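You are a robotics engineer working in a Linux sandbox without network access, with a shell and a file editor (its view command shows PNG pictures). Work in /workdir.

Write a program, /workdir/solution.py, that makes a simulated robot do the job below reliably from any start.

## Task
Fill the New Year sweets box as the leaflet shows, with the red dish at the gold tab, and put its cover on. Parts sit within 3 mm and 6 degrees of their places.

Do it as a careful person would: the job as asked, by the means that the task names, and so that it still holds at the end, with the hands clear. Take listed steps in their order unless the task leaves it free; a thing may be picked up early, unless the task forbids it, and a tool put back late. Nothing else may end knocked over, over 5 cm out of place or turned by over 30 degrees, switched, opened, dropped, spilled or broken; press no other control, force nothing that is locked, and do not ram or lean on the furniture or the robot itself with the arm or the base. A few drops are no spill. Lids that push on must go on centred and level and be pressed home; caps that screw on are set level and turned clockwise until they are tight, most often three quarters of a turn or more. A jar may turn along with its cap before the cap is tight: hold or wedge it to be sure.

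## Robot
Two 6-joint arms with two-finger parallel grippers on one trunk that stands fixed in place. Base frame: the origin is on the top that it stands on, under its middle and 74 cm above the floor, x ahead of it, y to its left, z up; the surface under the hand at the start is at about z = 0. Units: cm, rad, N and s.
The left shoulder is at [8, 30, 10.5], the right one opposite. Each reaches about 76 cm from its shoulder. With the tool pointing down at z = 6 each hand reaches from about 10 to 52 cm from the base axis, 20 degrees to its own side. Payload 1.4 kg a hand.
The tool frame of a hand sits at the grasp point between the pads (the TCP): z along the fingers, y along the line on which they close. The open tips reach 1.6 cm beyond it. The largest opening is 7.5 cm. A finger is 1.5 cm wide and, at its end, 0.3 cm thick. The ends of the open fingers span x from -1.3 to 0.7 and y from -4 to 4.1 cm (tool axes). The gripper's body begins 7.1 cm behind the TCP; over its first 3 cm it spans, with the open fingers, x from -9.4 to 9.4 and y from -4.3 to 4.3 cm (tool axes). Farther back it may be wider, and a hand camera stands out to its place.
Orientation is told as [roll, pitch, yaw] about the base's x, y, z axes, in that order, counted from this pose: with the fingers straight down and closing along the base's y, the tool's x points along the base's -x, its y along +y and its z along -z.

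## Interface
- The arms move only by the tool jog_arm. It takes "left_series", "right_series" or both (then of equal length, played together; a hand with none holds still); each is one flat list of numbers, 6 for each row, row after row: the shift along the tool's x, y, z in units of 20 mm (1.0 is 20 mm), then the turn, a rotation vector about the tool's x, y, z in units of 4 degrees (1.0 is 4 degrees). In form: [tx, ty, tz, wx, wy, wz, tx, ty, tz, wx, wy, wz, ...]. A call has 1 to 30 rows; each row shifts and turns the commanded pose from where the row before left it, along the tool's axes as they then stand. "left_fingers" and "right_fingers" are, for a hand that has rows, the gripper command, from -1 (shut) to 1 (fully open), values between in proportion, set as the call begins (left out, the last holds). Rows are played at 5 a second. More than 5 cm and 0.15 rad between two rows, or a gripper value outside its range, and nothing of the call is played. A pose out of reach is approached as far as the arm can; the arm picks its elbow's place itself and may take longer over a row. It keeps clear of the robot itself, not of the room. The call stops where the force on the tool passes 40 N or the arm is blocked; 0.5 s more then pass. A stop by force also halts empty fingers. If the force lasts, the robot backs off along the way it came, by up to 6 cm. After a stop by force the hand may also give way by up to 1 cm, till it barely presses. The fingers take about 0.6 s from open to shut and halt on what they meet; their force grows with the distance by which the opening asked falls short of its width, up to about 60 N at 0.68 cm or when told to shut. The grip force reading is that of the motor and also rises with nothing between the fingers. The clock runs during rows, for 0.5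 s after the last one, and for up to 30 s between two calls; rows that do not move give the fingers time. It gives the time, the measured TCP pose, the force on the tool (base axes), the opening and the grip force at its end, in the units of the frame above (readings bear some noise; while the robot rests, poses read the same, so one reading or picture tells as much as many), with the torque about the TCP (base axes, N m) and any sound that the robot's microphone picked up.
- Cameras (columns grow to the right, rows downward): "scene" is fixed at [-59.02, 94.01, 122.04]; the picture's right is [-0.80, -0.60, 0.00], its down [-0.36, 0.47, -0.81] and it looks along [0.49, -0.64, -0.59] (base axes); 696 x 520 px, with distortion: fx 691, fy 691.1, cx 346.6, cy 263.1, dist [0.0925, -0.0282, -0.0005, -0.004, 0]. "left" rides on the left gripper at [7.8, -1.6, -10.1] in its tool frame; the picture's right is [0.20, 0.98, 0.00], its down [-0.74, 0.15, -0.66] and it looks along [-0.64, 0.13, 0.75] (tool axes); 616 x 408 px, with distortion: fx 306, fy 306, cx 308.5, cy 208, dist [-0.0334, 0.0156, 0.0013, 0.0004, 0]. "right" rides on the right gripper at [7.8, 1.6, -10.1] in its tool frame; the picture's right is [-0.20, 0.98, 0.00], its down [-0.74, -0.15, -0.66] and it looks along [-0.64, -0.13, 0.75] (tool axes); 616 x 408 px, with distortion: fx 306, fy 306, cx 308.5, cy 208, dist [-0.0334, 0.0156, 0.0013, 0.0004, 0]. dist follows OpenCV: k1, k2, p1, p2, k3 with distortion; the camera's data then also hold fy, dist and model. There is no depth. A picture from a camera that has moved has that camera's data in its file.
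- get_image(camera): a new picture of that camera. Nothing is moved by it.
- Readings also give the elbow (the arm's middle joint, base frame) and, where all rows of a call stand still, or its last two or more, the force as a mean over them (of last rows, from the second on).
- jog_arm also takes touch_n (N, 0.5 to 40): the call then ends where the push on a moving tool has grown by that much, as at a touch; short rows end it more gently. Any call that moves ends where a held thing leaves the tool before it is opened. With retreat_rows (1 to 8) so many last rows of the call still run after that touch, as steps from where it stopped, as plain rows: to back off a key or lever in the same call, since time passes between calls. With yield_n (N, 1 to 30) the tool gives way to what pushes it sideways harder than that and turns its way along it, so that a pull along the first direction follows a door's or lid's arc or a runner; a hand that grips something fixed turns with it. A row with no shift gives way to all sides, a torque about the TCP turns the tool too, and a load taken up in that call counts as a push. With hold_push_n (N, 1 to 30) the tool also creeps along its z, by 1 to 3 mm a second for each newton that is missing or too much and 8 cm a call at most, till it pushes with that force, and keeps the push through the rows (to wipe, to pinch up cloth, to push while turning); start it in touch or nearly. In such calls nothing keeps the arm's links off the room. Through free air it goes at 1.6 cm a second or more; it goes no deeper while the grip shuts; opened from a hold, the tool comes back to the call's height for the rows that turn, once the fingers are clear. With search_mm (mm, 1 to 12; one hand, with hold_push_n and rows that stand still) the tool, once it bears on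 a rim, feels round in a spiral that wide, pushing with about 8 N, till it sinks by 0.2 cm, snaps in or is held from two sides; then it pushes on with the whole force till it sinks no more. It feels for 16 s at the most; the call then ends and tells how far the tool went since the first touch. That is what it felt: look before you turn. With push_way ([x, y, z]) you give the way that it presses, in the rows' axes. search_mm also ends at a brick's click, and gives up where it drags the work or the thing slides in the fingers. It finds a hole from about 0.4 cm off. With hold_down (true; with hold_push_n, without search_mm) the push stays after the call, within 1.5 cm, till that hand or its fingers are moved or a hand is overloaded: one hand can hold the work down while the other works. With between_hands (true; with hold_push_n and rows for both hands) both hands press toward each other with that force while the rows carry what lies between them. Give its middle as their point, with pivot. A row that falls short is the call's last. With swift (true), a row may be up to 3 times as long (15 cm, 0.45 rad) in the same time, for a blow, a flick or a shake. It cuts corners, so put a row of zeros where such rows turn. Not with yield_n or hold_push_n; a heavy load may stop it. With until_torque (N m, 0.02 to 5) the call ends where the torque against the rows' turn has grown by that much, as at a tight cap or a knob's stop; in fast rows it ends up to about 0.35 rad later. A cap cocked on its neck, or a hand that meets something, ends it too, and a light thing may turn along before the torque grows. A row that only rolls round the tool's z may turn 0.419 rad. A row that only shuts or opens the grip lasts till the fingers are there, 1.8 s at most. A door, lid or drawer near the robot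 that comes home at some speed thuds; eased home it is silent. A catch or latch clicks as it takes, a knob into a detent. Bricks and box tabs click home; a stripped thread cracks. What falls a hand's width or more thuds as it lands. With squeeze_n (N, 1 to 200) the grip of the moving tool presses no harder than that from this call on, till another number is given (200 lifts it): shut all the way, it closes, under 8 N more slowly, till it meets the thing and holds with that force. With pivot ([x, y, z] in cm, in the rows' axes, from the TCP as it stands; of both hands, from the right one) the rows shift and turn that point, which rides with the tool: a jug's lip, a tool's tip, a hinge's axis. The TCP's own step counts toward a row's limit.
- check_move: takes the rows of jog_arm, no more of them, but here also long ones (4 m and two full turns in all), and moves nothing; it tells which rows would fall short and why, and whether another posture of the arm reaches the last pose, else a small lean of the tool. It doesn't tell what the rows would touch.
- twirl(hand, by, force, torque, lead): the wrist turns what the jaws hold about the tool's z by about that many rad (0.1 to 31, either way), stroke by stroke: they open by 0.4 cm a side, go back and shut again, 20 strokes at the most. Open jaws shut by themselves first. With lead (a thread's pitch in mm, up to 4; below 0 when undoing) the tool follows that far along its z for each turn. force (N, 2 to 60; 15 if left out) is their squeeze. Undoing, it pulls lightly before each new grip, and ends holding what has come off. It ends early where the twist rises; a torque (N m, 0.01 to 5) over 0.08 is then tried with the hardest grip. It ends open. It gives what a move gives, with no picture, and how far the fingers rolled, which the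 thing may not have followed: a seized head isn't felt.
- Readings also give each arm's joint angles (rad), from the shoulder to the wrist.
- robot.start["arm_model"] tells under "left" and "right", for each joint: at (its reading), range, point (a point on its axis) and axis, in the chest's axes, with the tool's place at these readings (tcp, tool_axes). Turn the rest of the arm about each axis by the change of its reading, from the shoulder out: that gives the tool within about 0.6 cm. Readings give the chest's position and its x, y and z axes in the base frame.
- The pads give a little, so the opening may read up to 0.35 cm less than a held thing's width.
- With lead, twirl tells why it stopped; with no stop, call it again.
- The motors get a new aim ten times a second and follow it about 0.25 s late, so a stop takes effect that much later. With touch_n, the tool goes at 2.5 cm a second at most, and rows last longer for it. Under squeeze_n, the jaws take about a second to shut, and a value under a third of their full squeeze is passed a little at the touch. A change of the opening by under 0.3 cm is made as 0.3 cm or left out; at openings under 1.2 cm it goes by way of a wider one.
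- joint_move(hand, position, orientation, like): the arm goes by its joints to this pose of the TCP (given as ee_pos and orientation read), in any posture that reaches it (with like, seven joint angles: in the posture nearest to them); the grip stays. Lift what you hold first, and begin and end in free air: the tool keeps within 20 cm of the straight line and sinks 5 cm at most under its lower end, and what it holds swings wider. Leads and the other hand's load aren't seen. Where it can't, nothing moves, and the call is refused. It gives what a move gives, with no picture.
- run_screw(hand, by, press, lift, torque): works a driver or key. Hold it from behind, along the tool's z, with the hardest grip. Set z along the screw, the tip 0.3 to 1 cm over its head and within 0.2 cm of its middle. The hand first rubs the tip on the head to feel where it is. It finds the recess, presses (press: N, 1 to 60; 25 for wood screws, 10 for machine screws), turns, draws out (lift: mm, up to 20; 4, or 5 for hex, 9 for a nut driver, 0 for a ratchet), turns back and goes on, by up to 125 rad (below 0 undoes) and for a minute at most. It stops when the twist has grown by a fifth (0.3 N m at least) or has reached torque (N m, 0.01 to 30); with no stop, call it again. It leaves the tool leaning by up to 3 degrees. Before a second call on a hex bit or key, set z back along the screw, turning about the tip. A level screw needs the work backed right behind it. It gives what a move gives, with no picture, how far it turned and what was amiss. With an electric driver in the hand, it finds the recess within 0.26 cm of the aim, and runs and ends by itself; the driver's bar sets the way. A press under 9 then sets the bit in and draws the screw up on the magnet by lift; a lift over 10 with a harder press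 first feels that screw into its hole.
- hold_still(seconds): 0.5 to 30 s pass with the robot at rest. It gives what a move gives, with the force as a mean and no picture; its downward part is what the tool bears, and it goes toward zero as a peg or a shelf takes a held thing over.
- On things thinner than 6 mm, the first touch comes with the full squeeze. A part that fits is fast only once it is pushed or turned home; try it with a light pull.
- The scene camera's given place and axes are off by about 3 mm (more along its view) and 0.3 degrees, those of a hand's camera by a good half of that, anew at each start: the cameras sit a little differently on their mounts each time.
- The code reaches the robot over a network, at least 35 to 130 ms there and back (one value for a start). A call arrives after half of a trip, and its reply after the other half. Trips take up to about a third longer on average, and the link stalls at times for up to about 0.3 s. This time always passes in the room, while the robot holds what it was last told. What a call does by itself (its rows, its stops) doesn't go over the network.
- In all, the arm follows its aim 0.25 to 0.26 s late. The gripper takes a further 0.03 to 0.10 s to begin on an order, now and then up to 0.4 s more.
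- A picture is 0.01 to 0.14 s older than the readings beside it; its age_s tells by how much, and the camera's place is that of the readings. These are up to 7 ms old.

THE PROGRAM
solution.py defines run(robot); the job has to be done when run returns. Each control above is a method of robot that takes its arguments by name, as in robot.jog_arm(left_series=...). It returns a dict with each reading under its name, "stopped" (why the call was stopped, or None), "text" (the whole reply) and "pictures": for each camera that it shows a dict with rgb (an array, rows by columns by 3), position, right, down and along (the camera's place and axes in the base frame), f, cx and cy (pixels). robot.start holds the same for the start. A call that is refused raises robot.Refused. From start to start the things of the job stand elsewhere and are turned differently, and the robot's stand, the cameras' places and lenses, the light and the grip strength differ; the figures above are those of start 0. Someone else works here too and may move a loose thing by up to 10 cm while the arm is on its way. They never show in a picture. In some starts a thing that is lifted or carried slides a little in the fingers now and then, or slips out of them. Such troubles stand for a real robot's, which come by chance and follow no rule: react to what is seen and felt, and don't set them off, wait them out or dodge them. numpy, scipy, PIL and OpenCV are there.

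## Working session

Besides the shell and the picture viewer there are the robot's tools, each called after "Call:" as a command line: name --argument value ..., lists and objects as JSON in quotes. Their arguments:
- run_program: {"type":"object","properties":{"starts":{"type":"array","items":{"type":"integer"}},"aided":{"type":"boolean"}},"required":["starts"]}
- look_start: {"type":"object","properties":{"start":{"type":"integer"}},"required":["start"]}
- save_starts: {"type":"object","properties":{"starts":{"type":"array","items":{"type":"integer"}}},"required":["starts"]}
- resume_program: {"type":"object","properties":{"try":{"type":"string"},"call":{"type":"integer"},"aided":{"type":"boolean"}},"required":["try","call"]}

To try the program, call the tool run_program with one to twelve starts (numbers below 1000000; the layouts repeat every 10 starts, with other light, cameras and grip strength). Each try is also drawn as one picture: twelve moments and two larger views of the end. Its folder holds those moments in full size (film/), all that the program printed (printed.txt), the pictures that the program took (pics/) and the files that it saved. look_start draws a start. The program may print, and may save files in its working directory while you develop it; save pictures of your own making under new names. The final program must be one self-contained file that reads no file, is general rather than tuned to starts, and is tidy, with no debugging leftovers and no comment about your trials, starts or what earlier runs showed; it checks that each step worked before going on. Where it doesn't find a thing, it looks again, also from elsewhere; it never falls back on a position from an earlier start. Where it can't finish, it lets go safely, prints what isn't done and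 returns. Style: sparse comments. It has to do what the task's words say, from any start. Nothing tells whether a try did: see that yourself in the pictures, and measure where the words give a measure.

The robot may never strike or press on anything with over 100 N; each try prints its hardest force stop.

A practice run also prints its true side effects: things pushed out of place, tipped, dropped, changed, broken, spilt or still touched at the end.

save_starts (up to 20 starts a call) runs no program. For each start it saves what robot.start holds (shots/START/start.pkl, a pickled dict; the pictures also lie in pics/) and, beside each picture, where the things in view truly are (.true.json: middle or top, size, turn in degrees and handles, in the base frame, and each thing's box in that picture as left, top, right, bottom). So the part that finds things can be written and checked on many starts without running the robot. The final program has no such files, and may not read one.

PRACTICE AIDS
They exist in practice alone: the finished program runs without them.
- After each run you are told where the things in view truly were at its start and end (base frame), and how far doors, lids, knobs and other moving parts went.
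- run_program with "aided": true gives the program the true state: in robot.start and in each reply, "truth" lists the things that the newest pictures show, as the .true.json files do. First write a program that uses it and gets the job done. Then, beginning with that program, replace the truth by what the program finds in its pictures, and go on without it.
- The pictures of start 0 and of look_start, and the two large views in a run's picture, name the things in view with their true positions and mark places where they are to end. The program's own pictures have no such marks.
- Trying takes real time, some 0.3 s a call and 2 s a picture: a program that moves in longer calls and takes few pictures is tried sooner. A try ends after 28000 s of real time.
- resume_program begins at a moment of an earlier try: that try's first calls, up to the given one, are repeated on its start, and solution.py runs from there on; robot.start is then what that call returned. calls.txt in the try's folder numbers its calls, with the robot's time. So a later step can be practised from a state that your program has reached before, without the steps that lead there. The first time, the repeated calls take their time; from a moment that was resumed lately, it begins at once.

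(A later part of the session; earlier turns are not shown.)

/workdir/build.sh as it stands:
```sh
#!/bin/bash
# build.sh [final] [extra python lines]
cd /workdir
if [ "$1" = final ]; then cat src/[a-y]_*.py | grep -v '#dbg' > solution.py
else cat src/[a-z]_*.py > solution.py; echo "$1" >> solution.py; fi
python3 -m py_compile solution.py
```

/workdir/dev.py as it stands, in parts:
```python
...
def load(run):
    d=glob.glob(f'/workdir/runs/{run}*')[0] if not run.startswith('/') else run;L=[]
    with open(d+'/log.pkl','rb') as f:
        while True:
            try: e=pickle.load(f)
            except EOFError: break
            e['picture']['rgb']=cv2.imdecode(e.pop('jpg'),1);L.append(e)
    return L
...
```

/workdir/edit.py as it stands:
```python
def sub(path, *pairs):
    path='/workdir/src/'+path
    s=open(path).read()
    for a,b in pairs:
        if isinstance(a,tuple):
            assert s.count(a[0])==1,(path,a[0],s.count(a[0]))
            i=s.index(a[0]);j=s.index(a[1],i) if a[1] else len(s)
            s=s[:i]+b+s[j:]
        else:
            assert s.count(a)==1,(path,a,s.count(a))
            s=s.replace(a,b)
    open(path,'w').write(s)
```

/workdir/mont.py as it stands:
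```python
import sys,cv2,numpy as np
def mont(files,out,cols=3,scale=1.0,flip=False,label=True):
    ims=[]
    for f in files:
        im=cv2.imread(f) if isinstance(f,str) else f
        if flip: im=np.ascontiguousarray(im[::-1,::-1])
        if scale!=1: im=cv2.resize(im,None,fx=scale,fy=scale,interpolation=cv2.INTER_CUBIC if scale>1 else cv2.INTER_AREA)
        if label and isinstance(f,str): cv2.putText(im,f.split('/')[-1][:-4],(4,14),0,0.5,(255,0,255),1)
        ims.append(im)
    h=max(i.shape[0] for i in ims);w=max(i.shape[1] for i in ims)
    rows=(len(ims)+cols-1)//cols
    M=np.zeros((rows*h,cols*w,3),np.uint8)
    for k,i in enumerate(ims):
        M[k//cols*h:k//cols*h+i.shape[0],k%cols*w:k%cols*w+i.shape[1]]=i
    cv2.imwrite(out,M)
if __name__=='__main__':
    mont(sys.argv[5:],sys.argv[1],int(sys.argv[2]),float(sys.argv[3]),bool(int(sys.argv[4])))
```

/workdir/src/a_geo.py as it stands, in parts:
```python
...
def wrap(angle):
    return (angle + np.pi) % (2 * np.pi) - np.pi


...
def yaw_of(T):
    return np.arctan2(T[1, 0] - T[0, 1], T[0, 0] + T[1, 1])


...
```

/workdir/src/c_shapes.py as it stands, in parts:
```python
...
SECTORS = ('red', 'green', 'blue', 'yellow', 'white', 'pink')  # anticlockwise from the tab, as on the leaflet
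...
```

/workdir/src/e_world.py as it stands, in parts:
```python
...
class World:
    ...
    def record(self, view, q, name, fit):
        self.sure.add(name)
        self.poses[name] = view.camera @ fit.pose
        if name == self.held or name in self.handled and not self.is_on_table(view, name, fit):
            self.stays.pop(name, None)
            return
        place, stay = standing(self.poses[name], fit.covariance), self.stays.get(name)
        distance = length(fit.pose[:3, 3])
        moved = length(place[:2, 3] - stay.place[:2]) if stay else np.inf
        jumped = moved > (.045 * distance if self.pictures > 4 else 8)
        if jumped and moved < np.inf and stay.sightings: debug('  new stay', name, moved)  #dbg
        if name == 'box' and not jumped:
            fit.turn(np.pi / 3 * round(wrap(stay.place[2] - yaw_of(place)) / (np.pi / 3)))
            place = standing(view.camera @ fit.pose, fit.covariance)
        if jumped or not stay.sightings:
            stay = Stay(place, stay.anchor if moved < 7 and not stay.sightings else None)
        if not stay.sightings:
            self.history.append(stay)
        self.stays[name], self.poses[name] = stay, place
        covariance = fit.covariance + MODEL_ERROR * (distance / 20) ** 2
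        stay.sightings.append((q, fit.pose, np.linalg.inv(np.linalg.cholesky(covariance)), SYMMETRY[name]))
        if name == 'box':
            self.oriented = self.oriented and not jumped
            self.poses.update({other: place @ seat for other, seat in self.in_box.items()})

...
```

```bash
cd /workdir; cat src/d_vision.py src/z_debug.py; cat brief2.sh; cat inject.py; cat check.py; head -40 runs/023_start65/debug.txt
```

```text
# ---------------------------------------------------------------- pictures

# Hue, half width and least saturation, in a picture balanced so that the table is grey.
HUES = {'red': (4, 15, .3), 'green': (135, 32, .16), 'blue': (222, 20, .24), 'yellow': (43, 11, .38),
        'pink': (-22, 20, .14), 'purple': (272, 24, .2), 'box': (0, 16, .35), 'gold': (40, 13, .38),
        'orange': (23, 9, .5), 'mint': (105, 35, .06), 'nut': (22, 12, .3), 'cream': (42, 18, .08)}
CONTENTS = {'red': 'yellow', 'green': 'cream', 'blue': 'white', 'yellow': 'red', 'white': 'orange',
            'pink': 'mint', 'purple': 'nut', 'box': 'dark'}


def table_colour(rgb):
    values = rgb[::3, ::3].reshape(-1, 3) + 1.
    warm, cool = np.log(values[:, 0] / values[:, 1]), np.log(values[:, 2] / values[:, 1])
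    table = (values[:, 1] > 90) & (values.max(1) < 250) & (warm > -.07) & (warm < .2) & (cool > -.35) & (cool < -.04)
    if table.mean() < .03:
        return np.array([190., 182, 153])
    return np.percentile(values[table, 1], 65) * np.exp([np.median(warm[table]), 0, np.median(cool[table])])


def sample(image, pixels):
    flat = pixels.reshape(len(pixels), -1, 2).astype(np.float32)
    values = cv2.remap(image, flat[..., 0], flat[..., 1], cv2.INTER_LINEAR, borderMode=cv2.BORDER_REPLICATE)
    return values.reshape(pixels.shape[:-1] + image.shape[2:])


def camera_pose(picture):
    u, _, vt = np.linalg.svd(np.array([picture['right'], picture['down'], picture['along']]).T)
    return pose(picture['position'], u @ vt)


class View:
    def __init__(self, picture, camera):
        self.picture, self.camera, self.maps = picture, camera, {}
        balanced = picture['rgb'] / table_colour(picture['rgb'])
        self.image = cv2.GaussianBlur(balanced.astype(np.float32), (0, 0), .6)
        unclipped = self.image * (1 + .1 * ramp(picture['rgb'].astype(np.float32), 244, 254))
        self.hsv = cv2.cvtColor(unclipped, cv2.COLOR_RGB2HSV)
        self.glare = (ramp(picture['rgb'].min(2), 200, 235) * ramp(self.image.min(2), 1.1, 1.25)).astype(np.float32)
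        self.free = np.zeros(self.image.shape[:2], np.float32)
        self.free[3:-3, 3:-3] = 1

    def unveil(self):
        """Takes the glass cover's haze and tint out of the colours."""
        darkest = cv2.erode(cv2.blur(self.image.min(2), (3, 3)), np.ones((41, 41), np.uint8))
        haze = cv2.blur(np.minimum(darkest, .22), (20, 20))
        clear = np.maximum(self.image * np.float32([1.04, 1, .97]) - haze[..., None], 1e-3)
        self.hsv = cv2.cvtColor(clear, cv2.COLOR_RGB2HSV) * np.float32([1, 1.3, 1])

    def pixels(self, points):
        """Projects points given in the camera's frame."""
        p = self.picture
        k1, k2, p1, p2, k3 = p['dist']
        a, b = np.moveaxis(points[..., :2] / np.maximum(points[..., 2:], 1e-3), -1, 0)
        r2 = np.minimum(a * a + b * b, 3.)
        radial = 1 + r2 * (k1 + r2 * (k2 + r2 * k3))
        return np.stack([p['f'] * (a * radial + 2 * p1 * a * b + p2 * (r2 + 2 * a * a)) + p['cx'],
                         p['fy'] * (b * radial + p1 * (r2 + 2 * b * b) + 2 * p2 * a * b) + p['cy']], -1)

    def blank(self, points, margin=0):
        """Takes the outline of a convex body, given in the camera's frame, out of the picture."""
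        hull = cv2.convexHull(np.round(self.pixels(points).clip(-5000, 5000)).astype(np.int32))
        cv2.fillConvexPoly(self.free, hull, 0)
        if margin:
            cv2.polylines(self.free, [hull], True, 0, 2 * margin)

    def read(self, image, points):
        """Values at points of the base frame; zero where they are not in sight."""
        local = apply(inv(self.camera), points)
        ahead = (local[..., 2] > 2) & (np.abs(local[..., :2]).max(-1) < 1.2 * local[..., 2])
        return sample(image * self.free, self.pixels(local)) * ahead

    def map(self, colour):
        if colour not in self.maps:
            hue, saturation, value = np.moveaxis(self.hsv, 2, 0)
            red, green, blue = np.moveaxis(self.image, 2, 0)
            if colour == 'white':
                share = ramp(saturation, .3, .18) * ramp(value, .45, .7) * (.35 + .65 * ramp(blue - red, -.02, .04))
            elif colour == 'dark':
                share = ramp(value, .6, .4) * ramp(saturation, .45, .3)
            elif colour == 'glass':
                share = cv2.GaussianBlur(np.log((green + .02) / (red + .02)), (0, 0), 1.1).clip(-.25, .25)
            else:
                middle, width, least = HUES[colour]
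                share = ramp(np.abs((hue - middle + 180) % 360 - 180), 1.25 * width, .75 * width)
                share = share * ramp(saturation, .7 * least, 1.3 * least) * ramp(value, .08, .18)
            self.maps[colour] = share.astype(np.float32)
        return self.maps[colour]

    def profile(self, colour, pixels):
        """Colours, and their likeness to the given one, averaged over the last axis of pixels."""
        likeness = sample(self.map(colour), pixels).mean(2)
        if colour == 'glass':
            return 10 * likeness[..., None] * np.ones(3), np.ones_like(likeness)
        return sample(self.image, pixels).mean(2), np.maximum(likeness, sample(self.glare, pixels).mean(2))


def in_sight(view, shape, T, own_points, others):
    """Which of the shape's points show; T and the others' poses are in the camera's frame."""
    points = apply(T, own_points)
    shown = (points[:, 2] > 2) & (np.abs(points[:, :2]).max(1) < 1.2 * points[:, 2])
    shown &= (sample(view.free, view.pixels(points)) > .99) & ~shape.hides(own_points, inv(T)[:3, 3], -.03)
    for other, place in others:
        if other is not shape and shown.any():
            local = inv(place)
            shown[shown] = ~other.hides(apply(local, points[shown]), local[:3, 3], .15)
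    return shown


def visible_edges(view, parts, T, others):
    """The edges that show of parts (shape, its edges, its pose on the whole), in the frame of the whole."""
    others, found = [*others, *[(shape, T @ place) for shape, _, place in parts]], []
    for shape, edges, place in parts:
        rays = inv(T @ place)[:3, 3] - edges['point']
        rays /= length(rays)[:, None]
        edges = edges[((edges['shown'] * rays).sum(1) > .18) & ((edges['hidden'] * rays).sum(1) < .03)]
        edges = edges[in_sight(view, shape, T @ place, edges['point'], others)]
        edges['point'] = apply(place, edges['point'])
        edges['along'], edges['into'] = edges['along'] @ place[:3, :3].T, edges['into'] @ place[:3, :3].T
        found.append(edges)
    return np.concatenate(found)


def match_edges(view, edges, T, reach):
    """Seeks each edge along its normal in the picture. Returns pixels, normals and strengths."""
    points = apply(T, edges['point'])
    pixels = view.pixels(points)
    along = view.pixels(points + .02 * edges['along'] @ T[:3, :3].T) - pixels
    along /= length(along)[:, None] + 1e-9
    normal = np.c_[along[:, 1], -along[:, 0]]
    into = view.pixels(points + .02 * edges['into'] @ T[:3, :3].T) - pixels
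    normal *= np.where((into * normal).sum(1) < 0, -1, 1)[:, None]
    along[edges['colour'] == 'glass'] *= 2.5
    steps = np.arange(-reach - 1.5, reach + 1.6, .5)
    grid = (pixels[:, None, None] + steps[:, None, None] * normal[:, None, None]
            + np.array([-1.2, 0, 1.2])[:, None] * along[:, None, None])
    colours, likeness = np.zeros(grid.shape[:2] + (3,)), np.zeros(grid.shape[:2])
    for colour in set(edges['colour']):
        chosen = edges['colour'] == colour
        colours[chosen], likeness[chosen] = view.profile(colour, grid[chosen])
    lit = likeness * colours.max(2)
    slope = length(colours[:, 2:] - colours[:, :-2])
    before, peak, after = slope[:, 1:-3], slope[:, 2:-2], slope[:, 3:-1]
    free = sample(view.free, grid[:, :, 1]) > .99
    strength = ramp(lit[:, 6:] - lit[:, :-6], 0, .1) * likeness[:, 6:] * ramp(peak, .015, .08)
    strength *= (peak >= before) & (peak > after) & free[:, 6:] & free[:, :-6]
    offset = steps[3:-3] + .25 * np.clip((before - after) / np.minimum(before - 2 * peak + after, -1e-9), -1, 1)
    best = np.arange(len(edges)), (strength * np.exp(-.5 * (offset / (.6 * reach)) ** 2)).argmax(1)
    return pixels + offset[best][:, None] * normal, normal, strength[best]


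class Fit:
    """A pose in the camera's frame, refined on the picture's edges from a guess with the given spread."""

    def __init__(self, view, parts, guess, others, spread, reach):
        self.pose, self.quality, self.count, self.merit = guess, 0., 0., 0.
        self.expected = 0  #dbg
        prior = np.diag(1 / np.square(spread))
        T, pixels_per_cm = guess, view.picture['f'] / length(guess[:3, 3])
        first = max(min(reach * pixels_per_cm, 24), 3)
        for span in [*np.geomspace(first, 2, round(2.6 * np.log(first / 2)) + 1), 2]:
            edges = visible_edges(view, parts, T, others)
            if len(edges) < 12:
                return
            found, normal, strength = match_edges(view, edges, T, span)

            def misses(place):
                return ((view.pixels(apply(place, edges['point'])) - found) * normal).sum(1)

            for _ in range(3):
                miss = misses(T)
                slopes = np.stack([misses(nudged(T, change)) - miss for change in 1e-4 * np.eye(6)], 1) / 1e-4
                weight = strength * edges['weight'] / (1 + (miss / (.25 * span)) ** 2) ** 1.5 / (.35 * span) ** 2
                evidence = slopes.T @ (slopes * weight[:, None])
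                T = nudged(T, -np.linalg.solve(evidence + prior, slopes.T @ (weight * miss) + prior @ difference(guess, T)))
        agreeing = (np.abs(misses(T)) < np.where(edges['colour'] == 'glass', 1.5, 1)) & (strength > .2)
        self.edges, self.agreeing = edges, agreeing  #dbg
        self.pose, self.count = T, edges['weight'] @ agreeing
        self.quality = self.count / edges['weight'].sum()
        self.merit = self.quality * self.count
        self.covariance = 4 * np.linalg.inv(evidence + 1e-3 * np.eye(6))

    def turn(self, angle):
        both = np.kron(np.eye(2), about_z(angle))
        self.pose, self.covariance = self.pose @ upright(0, 0, angle), both.T @ self.covariance @ both


def stencil(corners, angle, cell, half, filled):
    image = np.zeros((2 * half + 1,) * 2, np.uint8)
    points = np.round((corners @ about_z(angle)[:2, :2].T / cell + half) * 16).astype(np.int32)
    if filled:
        cv2.fillPoly(image, [points], 255, cv2.LINE_AA, 4)
    else:
        cv2.polylines(image, [points], True, 255, 1, cv2.LINE_AA, 4)
    return (image / image.sum()).astype(np.float32)


@functools.cache
def templates(name):
    """Cell size, half width in cells, and for each angle the stencils of rim, core and surroundings."""
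    cell, angles = .7 if name == 'box' else .35, [0.]
    if name in SECTORS:
        lines, angles = [sector_outline(inset) for inset in (.25, 1.9, -.8)], np.radians(np.arange(0, 360, 8))
    else:
        lines = [circle(radius) for radius in {'box': (12.5, 8.5, 14.8), 'cover': (9, 1, 4), 'purple': (3.85, 2.2, 4.8)}[name]]
    half = int(length(np.vstack(lines)).max() / cell) + 2
    return cell, half, {angle: [stencil(line, angle, cell, half, i == 1) for i, line in enumerate(lines)] for angle in angles}


def search(view, name, frame, span):
    """Template search for a thing that stands on the frame's plane. Returns (score, pose), best first."""
    (cell, half, stencils), height = templates(name), SHAPES[name].height
    xs, ys = [cell * np.arange(-int(reach / cell) - half, int(reach / cell) + half + 1) for reach in np.broadcast_to(span, 2)]
    grid = np.stack(np.meshgrid(xs, ys), -1)

    def layer(image, level):
        return view.read(image, apply(frame, at_height(grid, level)))

    if name == 'cover':
        glass = ramp(view.map('glass'), -.02, .025) * ramp(view.hsv[..., 1], .2, .12)
        on_rim, in_core = .4 * layer(glass, height), 1.6 * layer(view.map('gold'), 7.6)
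        on_halo = ramp(layer(view.hsv[..., 1], 7.), .15, .3)
    else:
        own, contents = view.map(name), view.map(CONTENTS[name])
        on_rim, in_core = cv2.GaussianBlur(layer(own, height), (0, 0), .7), layer(contents - own, height - .5)
        on_halo = np.minimum(layer(own, height), layer(own, 0))
        if name == 'white':
            on_rim, in_core = .4 * on_rim, 2 * in_core
            on_halo = .4 * on_halo + 1.5 * np.minimum(layer(contents, height), layer(contents, 0))
        on_rim = on_rim + .25 * (1 - layer(view.free, height))
    layers, peaks, kept = [image.astype(np.float32) for image in (on_rim, in_core / 2, -on_halo)], [], []
    for angle, three in stencils.items():
        score = sum(cv2.matchTemplate(image, one, cv2.TM_CCORR) for image, one in zip(layers, three))
        row, column = np.unravel_index(score.argmax(), score.shape)
        peaks.append((float(score[row, column]), xs[column + half], ys[row + half], angle))
    for score, x, y, angle in sorted(peaks, reverse=True):
        if all(abs(wrap(angle - a)) > .5 or np.hypot(x - u, y - v) > 3 for _, u, v, a in kept):
            kept.append((score, x, y, angle))
    return [(score, frame @ upright(x, y, angle)) for score, x, y, angle in kept[:4]]
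import pickle, time
LOG = []
np.set_printoptions(precision=2, suppress=True, linewidth=220)
ROBOT = []
def debug(*a):
    with open('debug.txt', 'a') as f: print(*[round(float(x), 2) if isinstance(x, (float, np.floating)) else x for x in a], file=f)
def log_view(view, q, fits, w=None):
    e = dict(picture={k: v for k, v in view.picture.items() if k != 'rgb'}, camera=view.camera, q=q)
    e['jpg'] = cv2.imencode('.png', view.picture['rgb'])[1]
    e['fits'] = {n: (f.pose, f.quality, f.count, f.expected) for n, f in fits.items()}
    if w:
        e.update(opening=w.arm.opening, poses=dict(w.poses), sure=set(w.sure), held=w.held, in_hand=w.in_hand, in_box=dict(w.in_box), cal=np.r_[w.arm.offsets, w.arm.shift, w.mount_error], mount=w.mount, leaflet=w.leaflet, n=w.pictures)
        debug('LOOK', len(LOG), 't', w.arm.reply['clock'], 'tcp', w.arm.tool(q)[:3, 3], ' '.join(f'{n}:{f.quality:.2f}/{f.count:.0f}' for n, f in fits.items()))
    LOG.append(e)
    with open('log.pkl', 'ab') as f: pickle.dump(e, f)
import sys, types
def _register():
    m = types.ModuleType(__name__); m.__dict__.update(globals()); sys.modules[__name__] = m
def save_state(job, tag):
    _register()
    robot = job.robot
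    job.robot = job.arm.robot = job.world.robot = None
    pickle.dump(job, open(f'state_{tag}.pkl', 'wb'))
    job.robot = job.arm.robot = job.world.robot = robot
    debug('STATE', tag, 'clock', job.arm.reply['clock'], 'pictures', job.world.pictures)
def load_state(robot, path):
    _register()
    job = pickle.load(open(path, 'rb'))
    job.robot = job.arm.robot = job.world.robot = robot
    return job
#!/bin/bash
for d in runs/$1*; do echo "== $d $(cat $d/printed.txt | tail -3)"; grep "TROUBLE\|SLIP\|staged\|allowed\|STOP\|ROUTE\|new stay\|^bottom\|insert.* [34] \[\|DROP" $d/debug.txt -h | awk '!/^bottom/ || /^bottom/ {if ($0 ~ /^bottom/) {s=$0; gsub(/[\[\]]/," ",s); split(s,a," "); if (a[4]<3) next}; print}' | cut -c1-200; done
import random
_play = Arm.play
_rng = random.Random()
def play(self, path, pace=3., **o):
    if self.gripping and pace == 2.2 and len(path) > 4 and _rng.random() < P_DROP:
        k = max(1, int(len(path) * _rng.uniform(.3, 1.1)))
        _play(self, path[:k], pace)
        debug('DROP at', self.tool()[:3, 3])
        w = self.opening
        self.gripping = False
        _play(self, [self.aim] * 2, right_fingers=2 * (w + 1.5) / 7.5 - 1)
        _play(self, [self.aim] * 4, right_fingers=-1)
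        self.gripping = True
        return _play(self, path[k:] or [self.aim], pace)
    return _play(self, path, pace, **o)
Arm.play = play
"""check.py: reads 'truly, at the end' lines on stdin or from file and prints seat errors"""
import re,sys,numpy as np
N={'ginger dish':0,'lotus seed dish':1,'coconut dish':2,'melon seed dish':3,'kumquat dish':4,'winter melon dish':5}
for line in sys.stdin:
    T={m[0].strip():(np.array(eval(m[1])),float(m[2])) for m in re.findall(r'([a-z ]+) middle (\[[^]]*\]), turned (-?[\d.]+)',line)}
    if 'lacquer sweets box' not in T: continue
    c,y=T['lacquer sweets box'];a=np.radians(y-90);c=c[:2]-.9*np.array([np.cos(a),np.sin(a)]);out=[]
    for n,k in N.items():
        b=a+k*np.pi/3;p,t=T[n];out.append(f"{np.linalg.norm(p[:2]-c-8.25*np.array([np.cos(b),np.sin(b)]))*10:.1f}/{(t+90-np.degrees(b)+180)%360-180:.0f}/{p[2]}")
    for n in('peanut dish','sweets box cover'): out.append(f"{np.linalg.norm(T[n][0][:2]-c)*10:.1f}/{T[n][0][2]}")
    print(*out)
leaflet 0.08
  sought box ['0.94/239', '0.94/239', '0.94/239']
tab [0. 0. 0. 0. 0. 0.]
LOOK 1 t 11.3 tcp [ 27.41 -23.41  14.85] box:0.94/239
  sought box ['0.79/208', '0.78/206', '0.79/208']
tab [0.   0.   0.   0.94 0.   0.  ]
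LOOK 2 t 15.2 tcp [ 29.8  -26.2   14.84] box:0.79/208
  sought box ['0.84/234', '0.84/234', '0.84/234']
LOOK 3 t 21.6 tcp [ 28.49 -21.49  14.79] box:0.84/234
LOOK 4 t 25.5 tcp [ 26.78 -24.72  16.25] box:0.96/229 green:0.72/120 pink:0.82/61
  sought box ['0.06/15', '0.91/224', '0.65/166', '0.91/224']
  new stay box 4.99
tab [0. 0. 0. 0. 0. 0.]
LOOK 5 t 29.4 tcp [ 21.72 -24.12  10.58] box:0.91/224 blue:0.79/109 pink:0.62/78 purple:0.57/67
  sought box ['0.06/14', '0.84/223', '0.83/222', '0.84/222']
  new stay box 3.78
tab [0.23 0.   0.   0.   0.   0.  ]
LOOK 6 t 36.0 tcp [ 31.4  -21.06  14.77] box:0.84/223 purple:0.83/33
tab [0.87 0.   0.   0.   0.   0.  ]
LOOK 7 t 46.0 tcp [ 28.38 -13.13  14.59] box:0.78/234 purple:0.82/89
  sought red ['0.77/103', '0.24/37', '0.15/20', '0.08/10']
LOOK 8 t 51.3 tcp [ 27.96 -58.82  14.27] red:0.77/103 yellow:0.72/62 white:0.89/99
  sought cover ['0.94/140']
LOOK 9 t 58.9 tcp [32.19  5.36 17.16] cover:0.94/140
cal [-0.72  0.91 -3.33  2.39 -2.55  1.06] [-0.19  0.35 -0.69] [ 0.03  0.02 -0.01] [-0.02  0.09  0.07]
red [ 29.56 -63.11] 6.73
green [ 42.64 -47.81] 5.11
blue [ 20.28 -46.5 ] 3.04
yellow [ 46.96 -72.43] 116.38
pink [ 30.59 -46.57] -1.31
purple [ 50.21 -16.83] 143.86
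box [ 29.33 -15.39] -177.6
cover [36.36 13.56] -38.37
white [ 15.08 -62.72] -40.74
STATE red clock 58.9 pictures 9
plan red 92 direct 2.48
LOOK 10 t 68.6 tcp [ 25.88 -63.13   8.28] red:0.78/115 yellow:0.76/55 white:0.86/136
pick red [-0.06  0.02 -0.07 -0.    0.   -0.  ] grasp [-3.6   0.41  3.25] 0.0 lean 0.2
  arrive [ 1.91 -0.87  4.4 ] [  2.97  -1.14 -12.25   7.73   2.12   3.31]
  arrive [ 0.91 -0.52  0.58] [  4.54  -1.16 -14.49   7.33   3.83   5.23]
```

```bash
cd /workdir; ls runs/023_start65 runs/023_start65/film | head -60; head -30 runs/023_start65/calls.txt; cat show.py; grep -n "new stay box" runs/02[0-3]*/debug.txt | head -30
```

```text
runs/023_start65:
calls.txt
debug.txt
film
film.png
log.pkl
pics
printed.txt
solution.py
state_blue.pkl
state_cover.pkl
state_green.pkl
state_pink.pkl
state_purple.pkl
state_red.pkl
state_white.pkl
state_yellow.pkl

runs/023_start65/film:
00_0s.png
01_22s.png
02_51s.png
03_79s.png
04_104s.png
05_133s.png
06_179s.png
07_228s.png
08_289s.png
09_365s.png
10_452s.png
11_535s.png
1 3.6 s jog_arm
2 5.6 s jog_arm
3 5.8 s get_image
4 7.9 s check_move
5 11.3 s jog_arm
6 11.4 s get_image
7 11.8 s check_move
8 15.2 s jog_arm
9 15.4 s get_image
10 15.8 s check_move
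11 21.6 s jog_arm
12 21.7 s get_image
13 22.1 s check_move
14 25.5 s jog_arm
15 25.6 s get_image
16 26.7 s check_move
17 29.4 s jog_arm
18 29.5 s get_image
19 30.6 s check_move
20 36.0 s jog_arm
21 36.2 s get_image
22 37.1 s check_move
23 43.7 s jog_arm
24 46.0 s jog_arm
25 46.0 s get_image
26 46.7 s check_move
27 51.3 s jog_arm
28 51.4 s get_image
29 52.5 s check_move
30 58.9 s jog_arm
"""show.py run idx... : draws logged views with their fits"""
from dev import *
run=sys.argv[1];L=load(run);ims=[]
for i in map(int,sys.argv[2:]):
    e=L[i];v=view_of(e)
    fits=[]
    for n,(P,q,c,x) in e['fits'].items():
        loc=inv(v.camera)
        others=[(SHAPES[o],loc@T) for o,T in e['poses'].items() if o!=n and o in e['sure']]
        inside={o:t for o,t in e['in_box'].items() if n=='box' and o!='cover'};others=[(SHAPES[o],loc@T) for o,T in e['poses'].items() if o!=n and o in e['sure'] and o not in inside];f=Fit(v,[(SHAPES[n],SHAPES[n].edges,pose())]+[(SHAPES[o],SHAPES[o].rim,t) for o,t in inside.items()],P,others,(.01,.01,.01,.001,.001,.001),.1);fits.append(f)
    im=draw(v,fits,s=1.5 if e['q'] is not None else 1.2,flip=e['q'] is not None)
    for n,(P,q,c,x) in e['fits'].items():
        p=v.pixels(P[:3,3])*1.5;p=(np.array(im.shape[1::-1])-p).clip(20,[im.shape[1]-80,im.shape[0]-10])
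        cv2.putText(im,f'{n} {q:.2f}',tuple(int(t) for t in p),0,.55,(255,255,0),2)
    cv2.putText(im,str(i),(5,25),0,.8,(0,255,255),2)
    c=np.zeros((624,924,3),np.uint8);c[:im.shape[0],:im.shape[1]]=im[:624,:924];ims.append(c)
while len(ims)%2 and len(ims)>1: ims.append(ims[0]*0)
cv2.imwrite('/tmp/a.png',np.vstack([np.hstack(ims[i:i+2]) for i in range(0,len(ims),2)]))
runs/020_start39/debug.txt:14:  new stay box 1.78
runs/023_start65/debug.txt:12:  new stay box 4.99
runs/023_start65/debug.txt:16:  new stay box 3.78
```

```bash
cd /workdir; grep -n "green\|TROUBLE\|DROP\|STATE" runs/023_start60/debug.txt | cut -c1-220 | head -60
```

```text
10:LOOK 4 t 25.9 tcp [ 29.52 -21.6   13.44] box:0.96/207 green:0.60/51
11:LOOK 5 t 28.8 tcp [ 22.62 -19.82  13.6 ] box:0.94/262 green:0.66/48 pink:0.56/101
15:LOOK 7 t 38.5 tcp [ 18.15 -45.28  14.74] green:0.68/95 blue:0.94/98 yellow:0.68/49 white:0.77/123 pink:0.81/126
21:LOOK 10 t 53.4 tcp [46.43 -9.28 14.35] box:0.88/72 green:0.71/69 purple:0.83/104
26:green [ 46.74 -46.58] -149.36
34:STATE red clock 58.8 pictures 11
73:STATE blue clock 109.5 pictures 19
77:LOOK 20 t 117.3 tcp [ 21.35 -42.29   7.81] green:0.69/112 blue:0.77/116 white:0.92/63 pink:0.82/108
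91:LOOK 23 t 137.7 tcp [ 31.61 -25.88  10.81] blue:0.97/103 box:0.94/205 green:0.59/47 pink:0.95/57
96:LOOK 24 t 142.2 tcp [ 31.44 -26.2    8.03] blue:0.98/104 box:0.93/194 green:0.63/39 pink:0.95/46
111:LOOK 27 t 153.6 tcp [ 31.42 -25.93   8.67] box:0.88/172 green:0.64/42 blue:0.88/99 pink:0.95/49
112:STATE green clock 153.6 pictures 27
113:plan green 82 direct 2.74
114:  sought green ['0.24/34', '0.63/71', '0.26/30', '0.21/26', '0.63/71']
115:LOOK 28 t 160.0 tcp [ 49.9  -44.34   8.27] green:0.63/71 yellow:0.72/51
116:pick green [ 0.15 -0.29  0.13 -0.    0.01  1.03] grasp [-3.6  -0.56  3.38] 10.0 lean 0.55
117:plan green 82 direct 3.71
118:  sought green ['0.25/30', '0.71/105', '0.20/25', '0.24/31', '0.10/14']
119:LOOK 29 t 162.2 tcp [ 43.55 -47.68   7.92] green:0.71/105 pink:0.74/54
120:pick green [ 0.16 -0.18 -0.09 -0.   -0.    1.03] grasp [ 3.51 -1.06  3.9 ] 0.0 lean 0.13
121:plan green 82 direct 3.85
122:  sought green ['0.34/34', '0.76/109', '0.30/33', '0.38/38', '0.33/34']
123:LOOK 30 t 164.9 tcp [ 45.17 -50.49   8.11] green:0.76/109 yellow:0.64/65
124:pick green [-0.02 -0.19 -0.1  -0.    0.    1.03] grasp [3.27 2.61 4.03] 10.0 lean 0.07
125:plan green 82 direct 3.89
126:  sought green ['0.34/33', '0.72/109', '0.24/30', '0.24/30', '0.19/23']
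127:LOOK 31 t 167.2 tcp [ 44.13 -49.17   8.13] green:0.72/109 yellow:0.64/39
128:pick green [-0.04 -0.21 -0.09 -0.   -0.    1.03] grasp [3.54 0.71 4.03] 10.0 lean 0.2
129:plan green 82 direct 4.07
130:  sought green ['0.26/38', '0.62/93', '0.27/40', '0.29/40', '0.62/92']
131:LOOK 32 t 169.9 tcp [ 49.98 -44.79   7.62] green:0.62/93 yellow:0.68/67
132:pick green [-0.07 -0.2   0.05  0.    0.    1.02] grasp [-3.6  -0.2   3.49] 28.0 lean 0.11
133:plan green 81 direct 4.61
135:  sought green ['0.22/23', '0.72/92', '0.22/32', '0.14/21', '0.06/7']
136:LOOK 33 t 176.2 tcp [ 45.21 -42.95   8.06] green:0.72/92 yellow:0.79/90
137:pick green [ 0.11 -0.16 -0.09 -0.    0.    1.02] grasp [-0.31 -4.1   3.25] 0.0 lean 0.11
138:plan green 81 direct 4.61
140:  sought green ['0.18/21', '0.81/114', '0.17/24', '0.23/38', '0.81/114']
141:LOOK 34 t 180.6 tcp [ 46.46 -42.86   7.53] green:0.81/114 yellow:0.80/66
142:pick green [ 0.08 -0.09 -0.02 -0.    0.    1.02] grasp [-1.34 -3.5   3.38] 10.0 lean 0.08
143:plan green 81 direct 4.6
145:  sought green ['0.22/23', '0.90/112', '0.30/42', '0.29/42', '0.07/9']
146:LOOK 35 t 184.7 tcp [ 44.1  -42.85   7.67] green:0.90/112 yellow:0.74/74
147:pick green [ 0.07 -0.08 -0.05  0.    0.    1.02] grasp [ 0.69 -4.68  3.38] 10.0 lean 0.07
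148:plan green 80 direct 4.6
150:  sought green ['0.31/41', '0.64/84', '0.21/28', '0.21/32', '0.15/19']
151:LOOK 36 t 190.9 tcp [ 42.7  -45.54   8.71] green:0.64/84 pink:0.67/94
152:pick green [ 0.19 -0.14 -0.12 -0.    0.    1.01] grasp [ 3.19 -2.95  3.9 ] 0.0 lean 0.18
153:plan green 79 direct 4.6
155:  sought green ['0.32/43', '0.70/96', '0.20/29', '0.22/36', '0.05/5']
156:LOOK 37 t 196.2 tcp [ 50.05 -48.61   8.2 ] green:0.70/96 yellow:0.82/50 pink:0.66/120
157:pick green [ 0.12 -0.09 -0.06  0.   -0.    1.  ] grasp [-1.65  3.32  3.25] 0.0 lean 0.05
158:plan green 79 direct 4.6
160:  sought green ['0.22/29', '0.86/127', '0.23/38', '0.30/51', '0.87/128']
161:LOOK 38 t 204.2 tcp [ 44.71 -43.19   7.71] green:0.87/128 yellow:0.83/68
162:pick green [-0.15 -0.2  -0.08  0.    0.    1.01] grasp [ 0.04 -4.3   3.49] 28.0 lean 0.05
163:plan green 79 direct 4.6
165:  sought green ['0.30/42', '0.79/138', '0.26/36', '0.25/39', '0.22/30']
166:LOOK 39 t 210.5 tcp [ 43.22 -47.02   8.77] green:0.79/138 yellow:0.71/32
167:pick green [ 0.16 -0.02 -0.13  0.   -0.    0.99] grasp [ 3.49 -1.36  4.11] 20.0 lean 0.02
```

```bash
cd /workdir; python3 show.py 023_start60 7 20 28 35; grep -n "LOOK 2[0-9] " runs/023_start60/debug.txt; python3 - <<'E'
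from dev import *
L=load('023_start60')
for i,e in enumerate(L[:36]):
    if 'green' in e['fits'] and e['q'] is not None:
        T=e['camera']@e['fits']['green'][0]
        print(i,T[:3,3].round(2),round(np.degrees(yaw_of(T)),1),round(e['fits']['green'][1],2), round(np.degrees(yaw_of(e['poses']['green'])),1))
E
```

```text
77:LOOK 20 t 117.3 tcp [ 21.35 -42.29   7.81] green:0.69/112 blue:0.77/116 white:0.92/63 pink:0.82/108
80:LOOK 21 t 122.6 tcp [ 13.77 -45.25   8.04] box:0.73/112 blue:0.90/117
88:LOOK 22 t 132.8 tcp [ 13.5  -45.04  10.6 ] blue:0.99/106 box:0.83/223 white:0.85/36
91:LOOK 23 t 137.7 tcp [ 31.61 -25.88  10.81] blue:0.97/103 box:0.94/205 green:0.59/47 pink:0.95/57
96:LOOK 24 t 142.2 tcp [ 31.44 -26.2    8.03] blue:0.98/104 box:0.93/194 green:0.63/39 pink:0.95/46
101:LOOK 25 t 145.4 tcp [ 31.6  -26.09   5.91] blue:0.96/101 box:0.86/166
107:LOOK 26 t 149.4 tcp [ 31.52 -26.07   4.13] blue:0.90/82 box:0.76/128
111:LOOK 27 t 153.6 tcp [ 31.42 -25.93   8.67] box:0.88/172 green:0.64/42 blue:0.88/99 pink:0.95/49
115:LOOK 28 t 160.0 tcp [ 49.9  -44.34   8.27] green:0.63/71 yellow:0.72/51
119:LOOK 29 t 162.2 tcp [ 43.55 -47.68   7.92] green:0.71/105 pink:0.74/54
4 [ 46.78 -46.41  -0.11] -153.8 0.6 -153.1
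5 [ 46.64 -46.45  -0.27] -90.0 0.66 -152.0
7 [ 46.72 -46.33  -0.28] -91.3 0.68 -150.3
10 [ 46.39 -46.34   0.01] -92.5 0.71 -149.3
20 [ 46.72 -46.83  -0.2 ] -91.9 0.69 -147.6
23 [ 46.81 -46.81  -0.02] -152.0 0.59 -150.0
24 [ 47.03 -46.98  -0.11] -152.1 0.63 -151.1
27 [ 47.09 -46.91  -0.14] -152.6 0.64 -151.5
28 [ 46.61 -46.23   0.44] -92.0 0.63 -151.3
29 [ 46.57 -46.66  -0.1 ] -92.3 0.71 -151.2
30 [ 46.74 -46.55  -0.11] -91.9 0.76 -151.0
31 [ 46.72 -46.58  -0.12] -92.3 0.72 -150.9
32 [ 46.76 -46.53   0.05] -92.1 0.62 -150.7
33 [ 46.6  -46.64  -0.09] -92.2 0.72 -150.5
34 [ 46.67 -46.68  -0.02] -92.2 0.81 -150.3
35 [ 46.72 -46.69  -0.07] -91.7 0.9 -150.0
```

View /tmp/a.png

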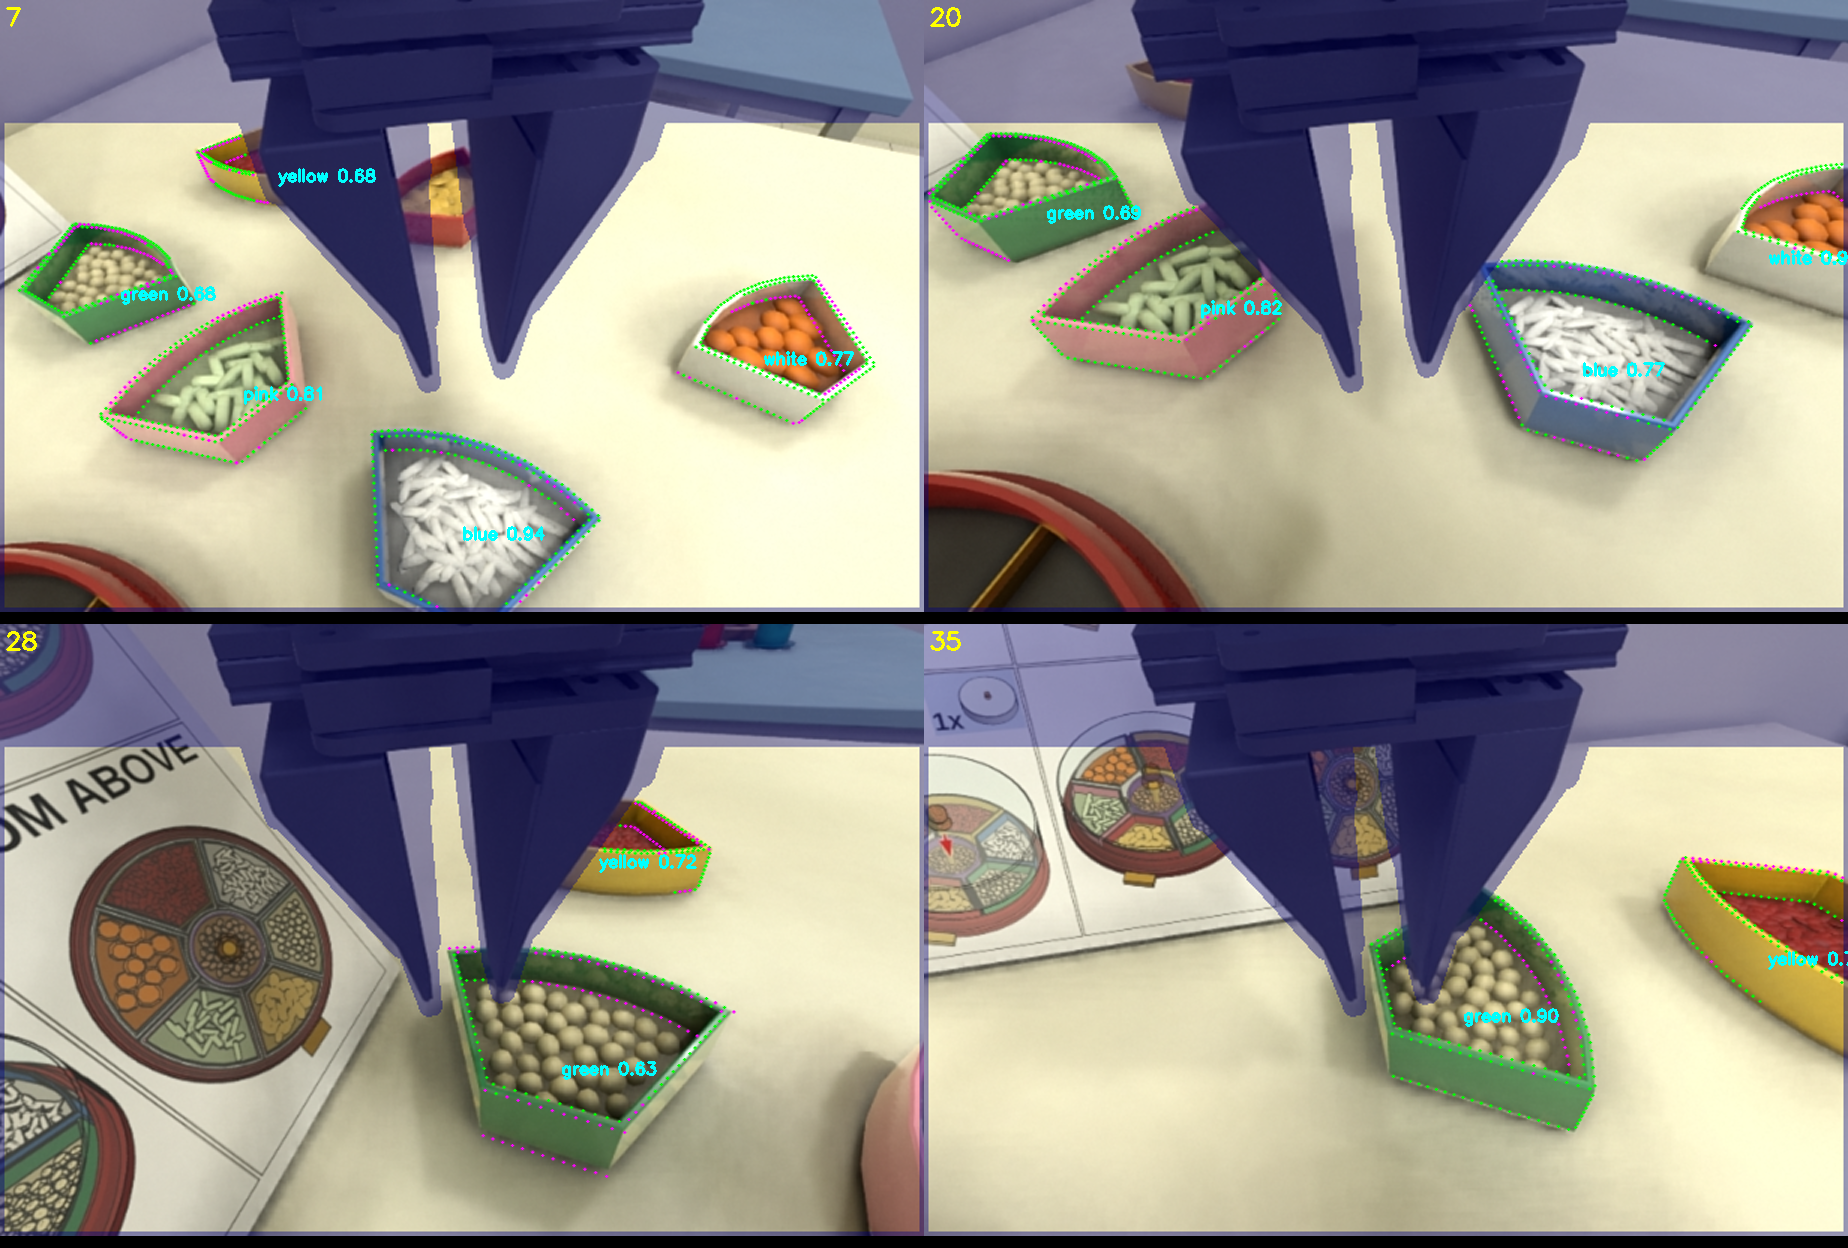

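```bash
cd /workdir; python3 - <<'E'
from edit import sub
sub('e_world.py',("""        jumped = moved > (.045 * distance if self.pictures > 4 else 8)
""","""        turned = stay and name in SECTORS and abs(wrap(yaw_of(place) - stay.place[2])) > .13
        jumped = turned or moved > (.045 * distance if self.pictures > 4 else 8)
"""))
E
sed -n '/def record/,/def orient_box/p' src/e_world.py; ./build.sh
```

```text
    def record(self, view, q, name, fit):
        self.sure.add(name)
        self.poses[name] = view.camera @ fit.pose
        if name == self.held or name in self.handled and not self.is_on_table(view, name, fit):
            self.stays.pop(name, None)
            return
        place, stay = standing(self.poses[name], fit.covariance), self.stays.get(name)
        distance = length(fit.pose[:3, 3])
        moved = length(place[:2, 3] - stay.place[:2]) if stay else np.inf
        turned = stay and name in SECTORS and abs(wrap(yaw_of(place) - stay.place[2])) > .13
        jumped = turned or moved > (.045 * distance if self.pictures > 4 else 8)
        if jumped and moved < np.inf and stay.sightings: debug('  new stay', name, moved)  #dbg
        if name == 'box' and not jumped:
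            fit.turn(np.pi / 3 * round(wrap(stay.place[2] - yaw_of(place)) / (np.pi / 3)))
            place = standing(view.camera @ fit.pose, fit.covariance)
        if jumped or not stay.sightings:
            stay = Stay(place, stay.anchor if moved < 7 and not stay.sightings else None)
        if not stay.sightings:
            self.history.append(stay)
        self.stays[name], self.poses[name] = stay, place
        covariance = fit.covariance + MODEL_ERROR * (distance / 20) ** 2
        stay.sightings.append((q, fit.pose, np.linalg.inv(np.linalg.cholesky(covariance)), SYMMETRY[name]))
        if name == 'box':
            self.oriented = self.oriented and not jumped
            self.poses.update({other: place @ seat for other, seat in self.in_box.items()})

    def orient_box(self, view, fit):
```

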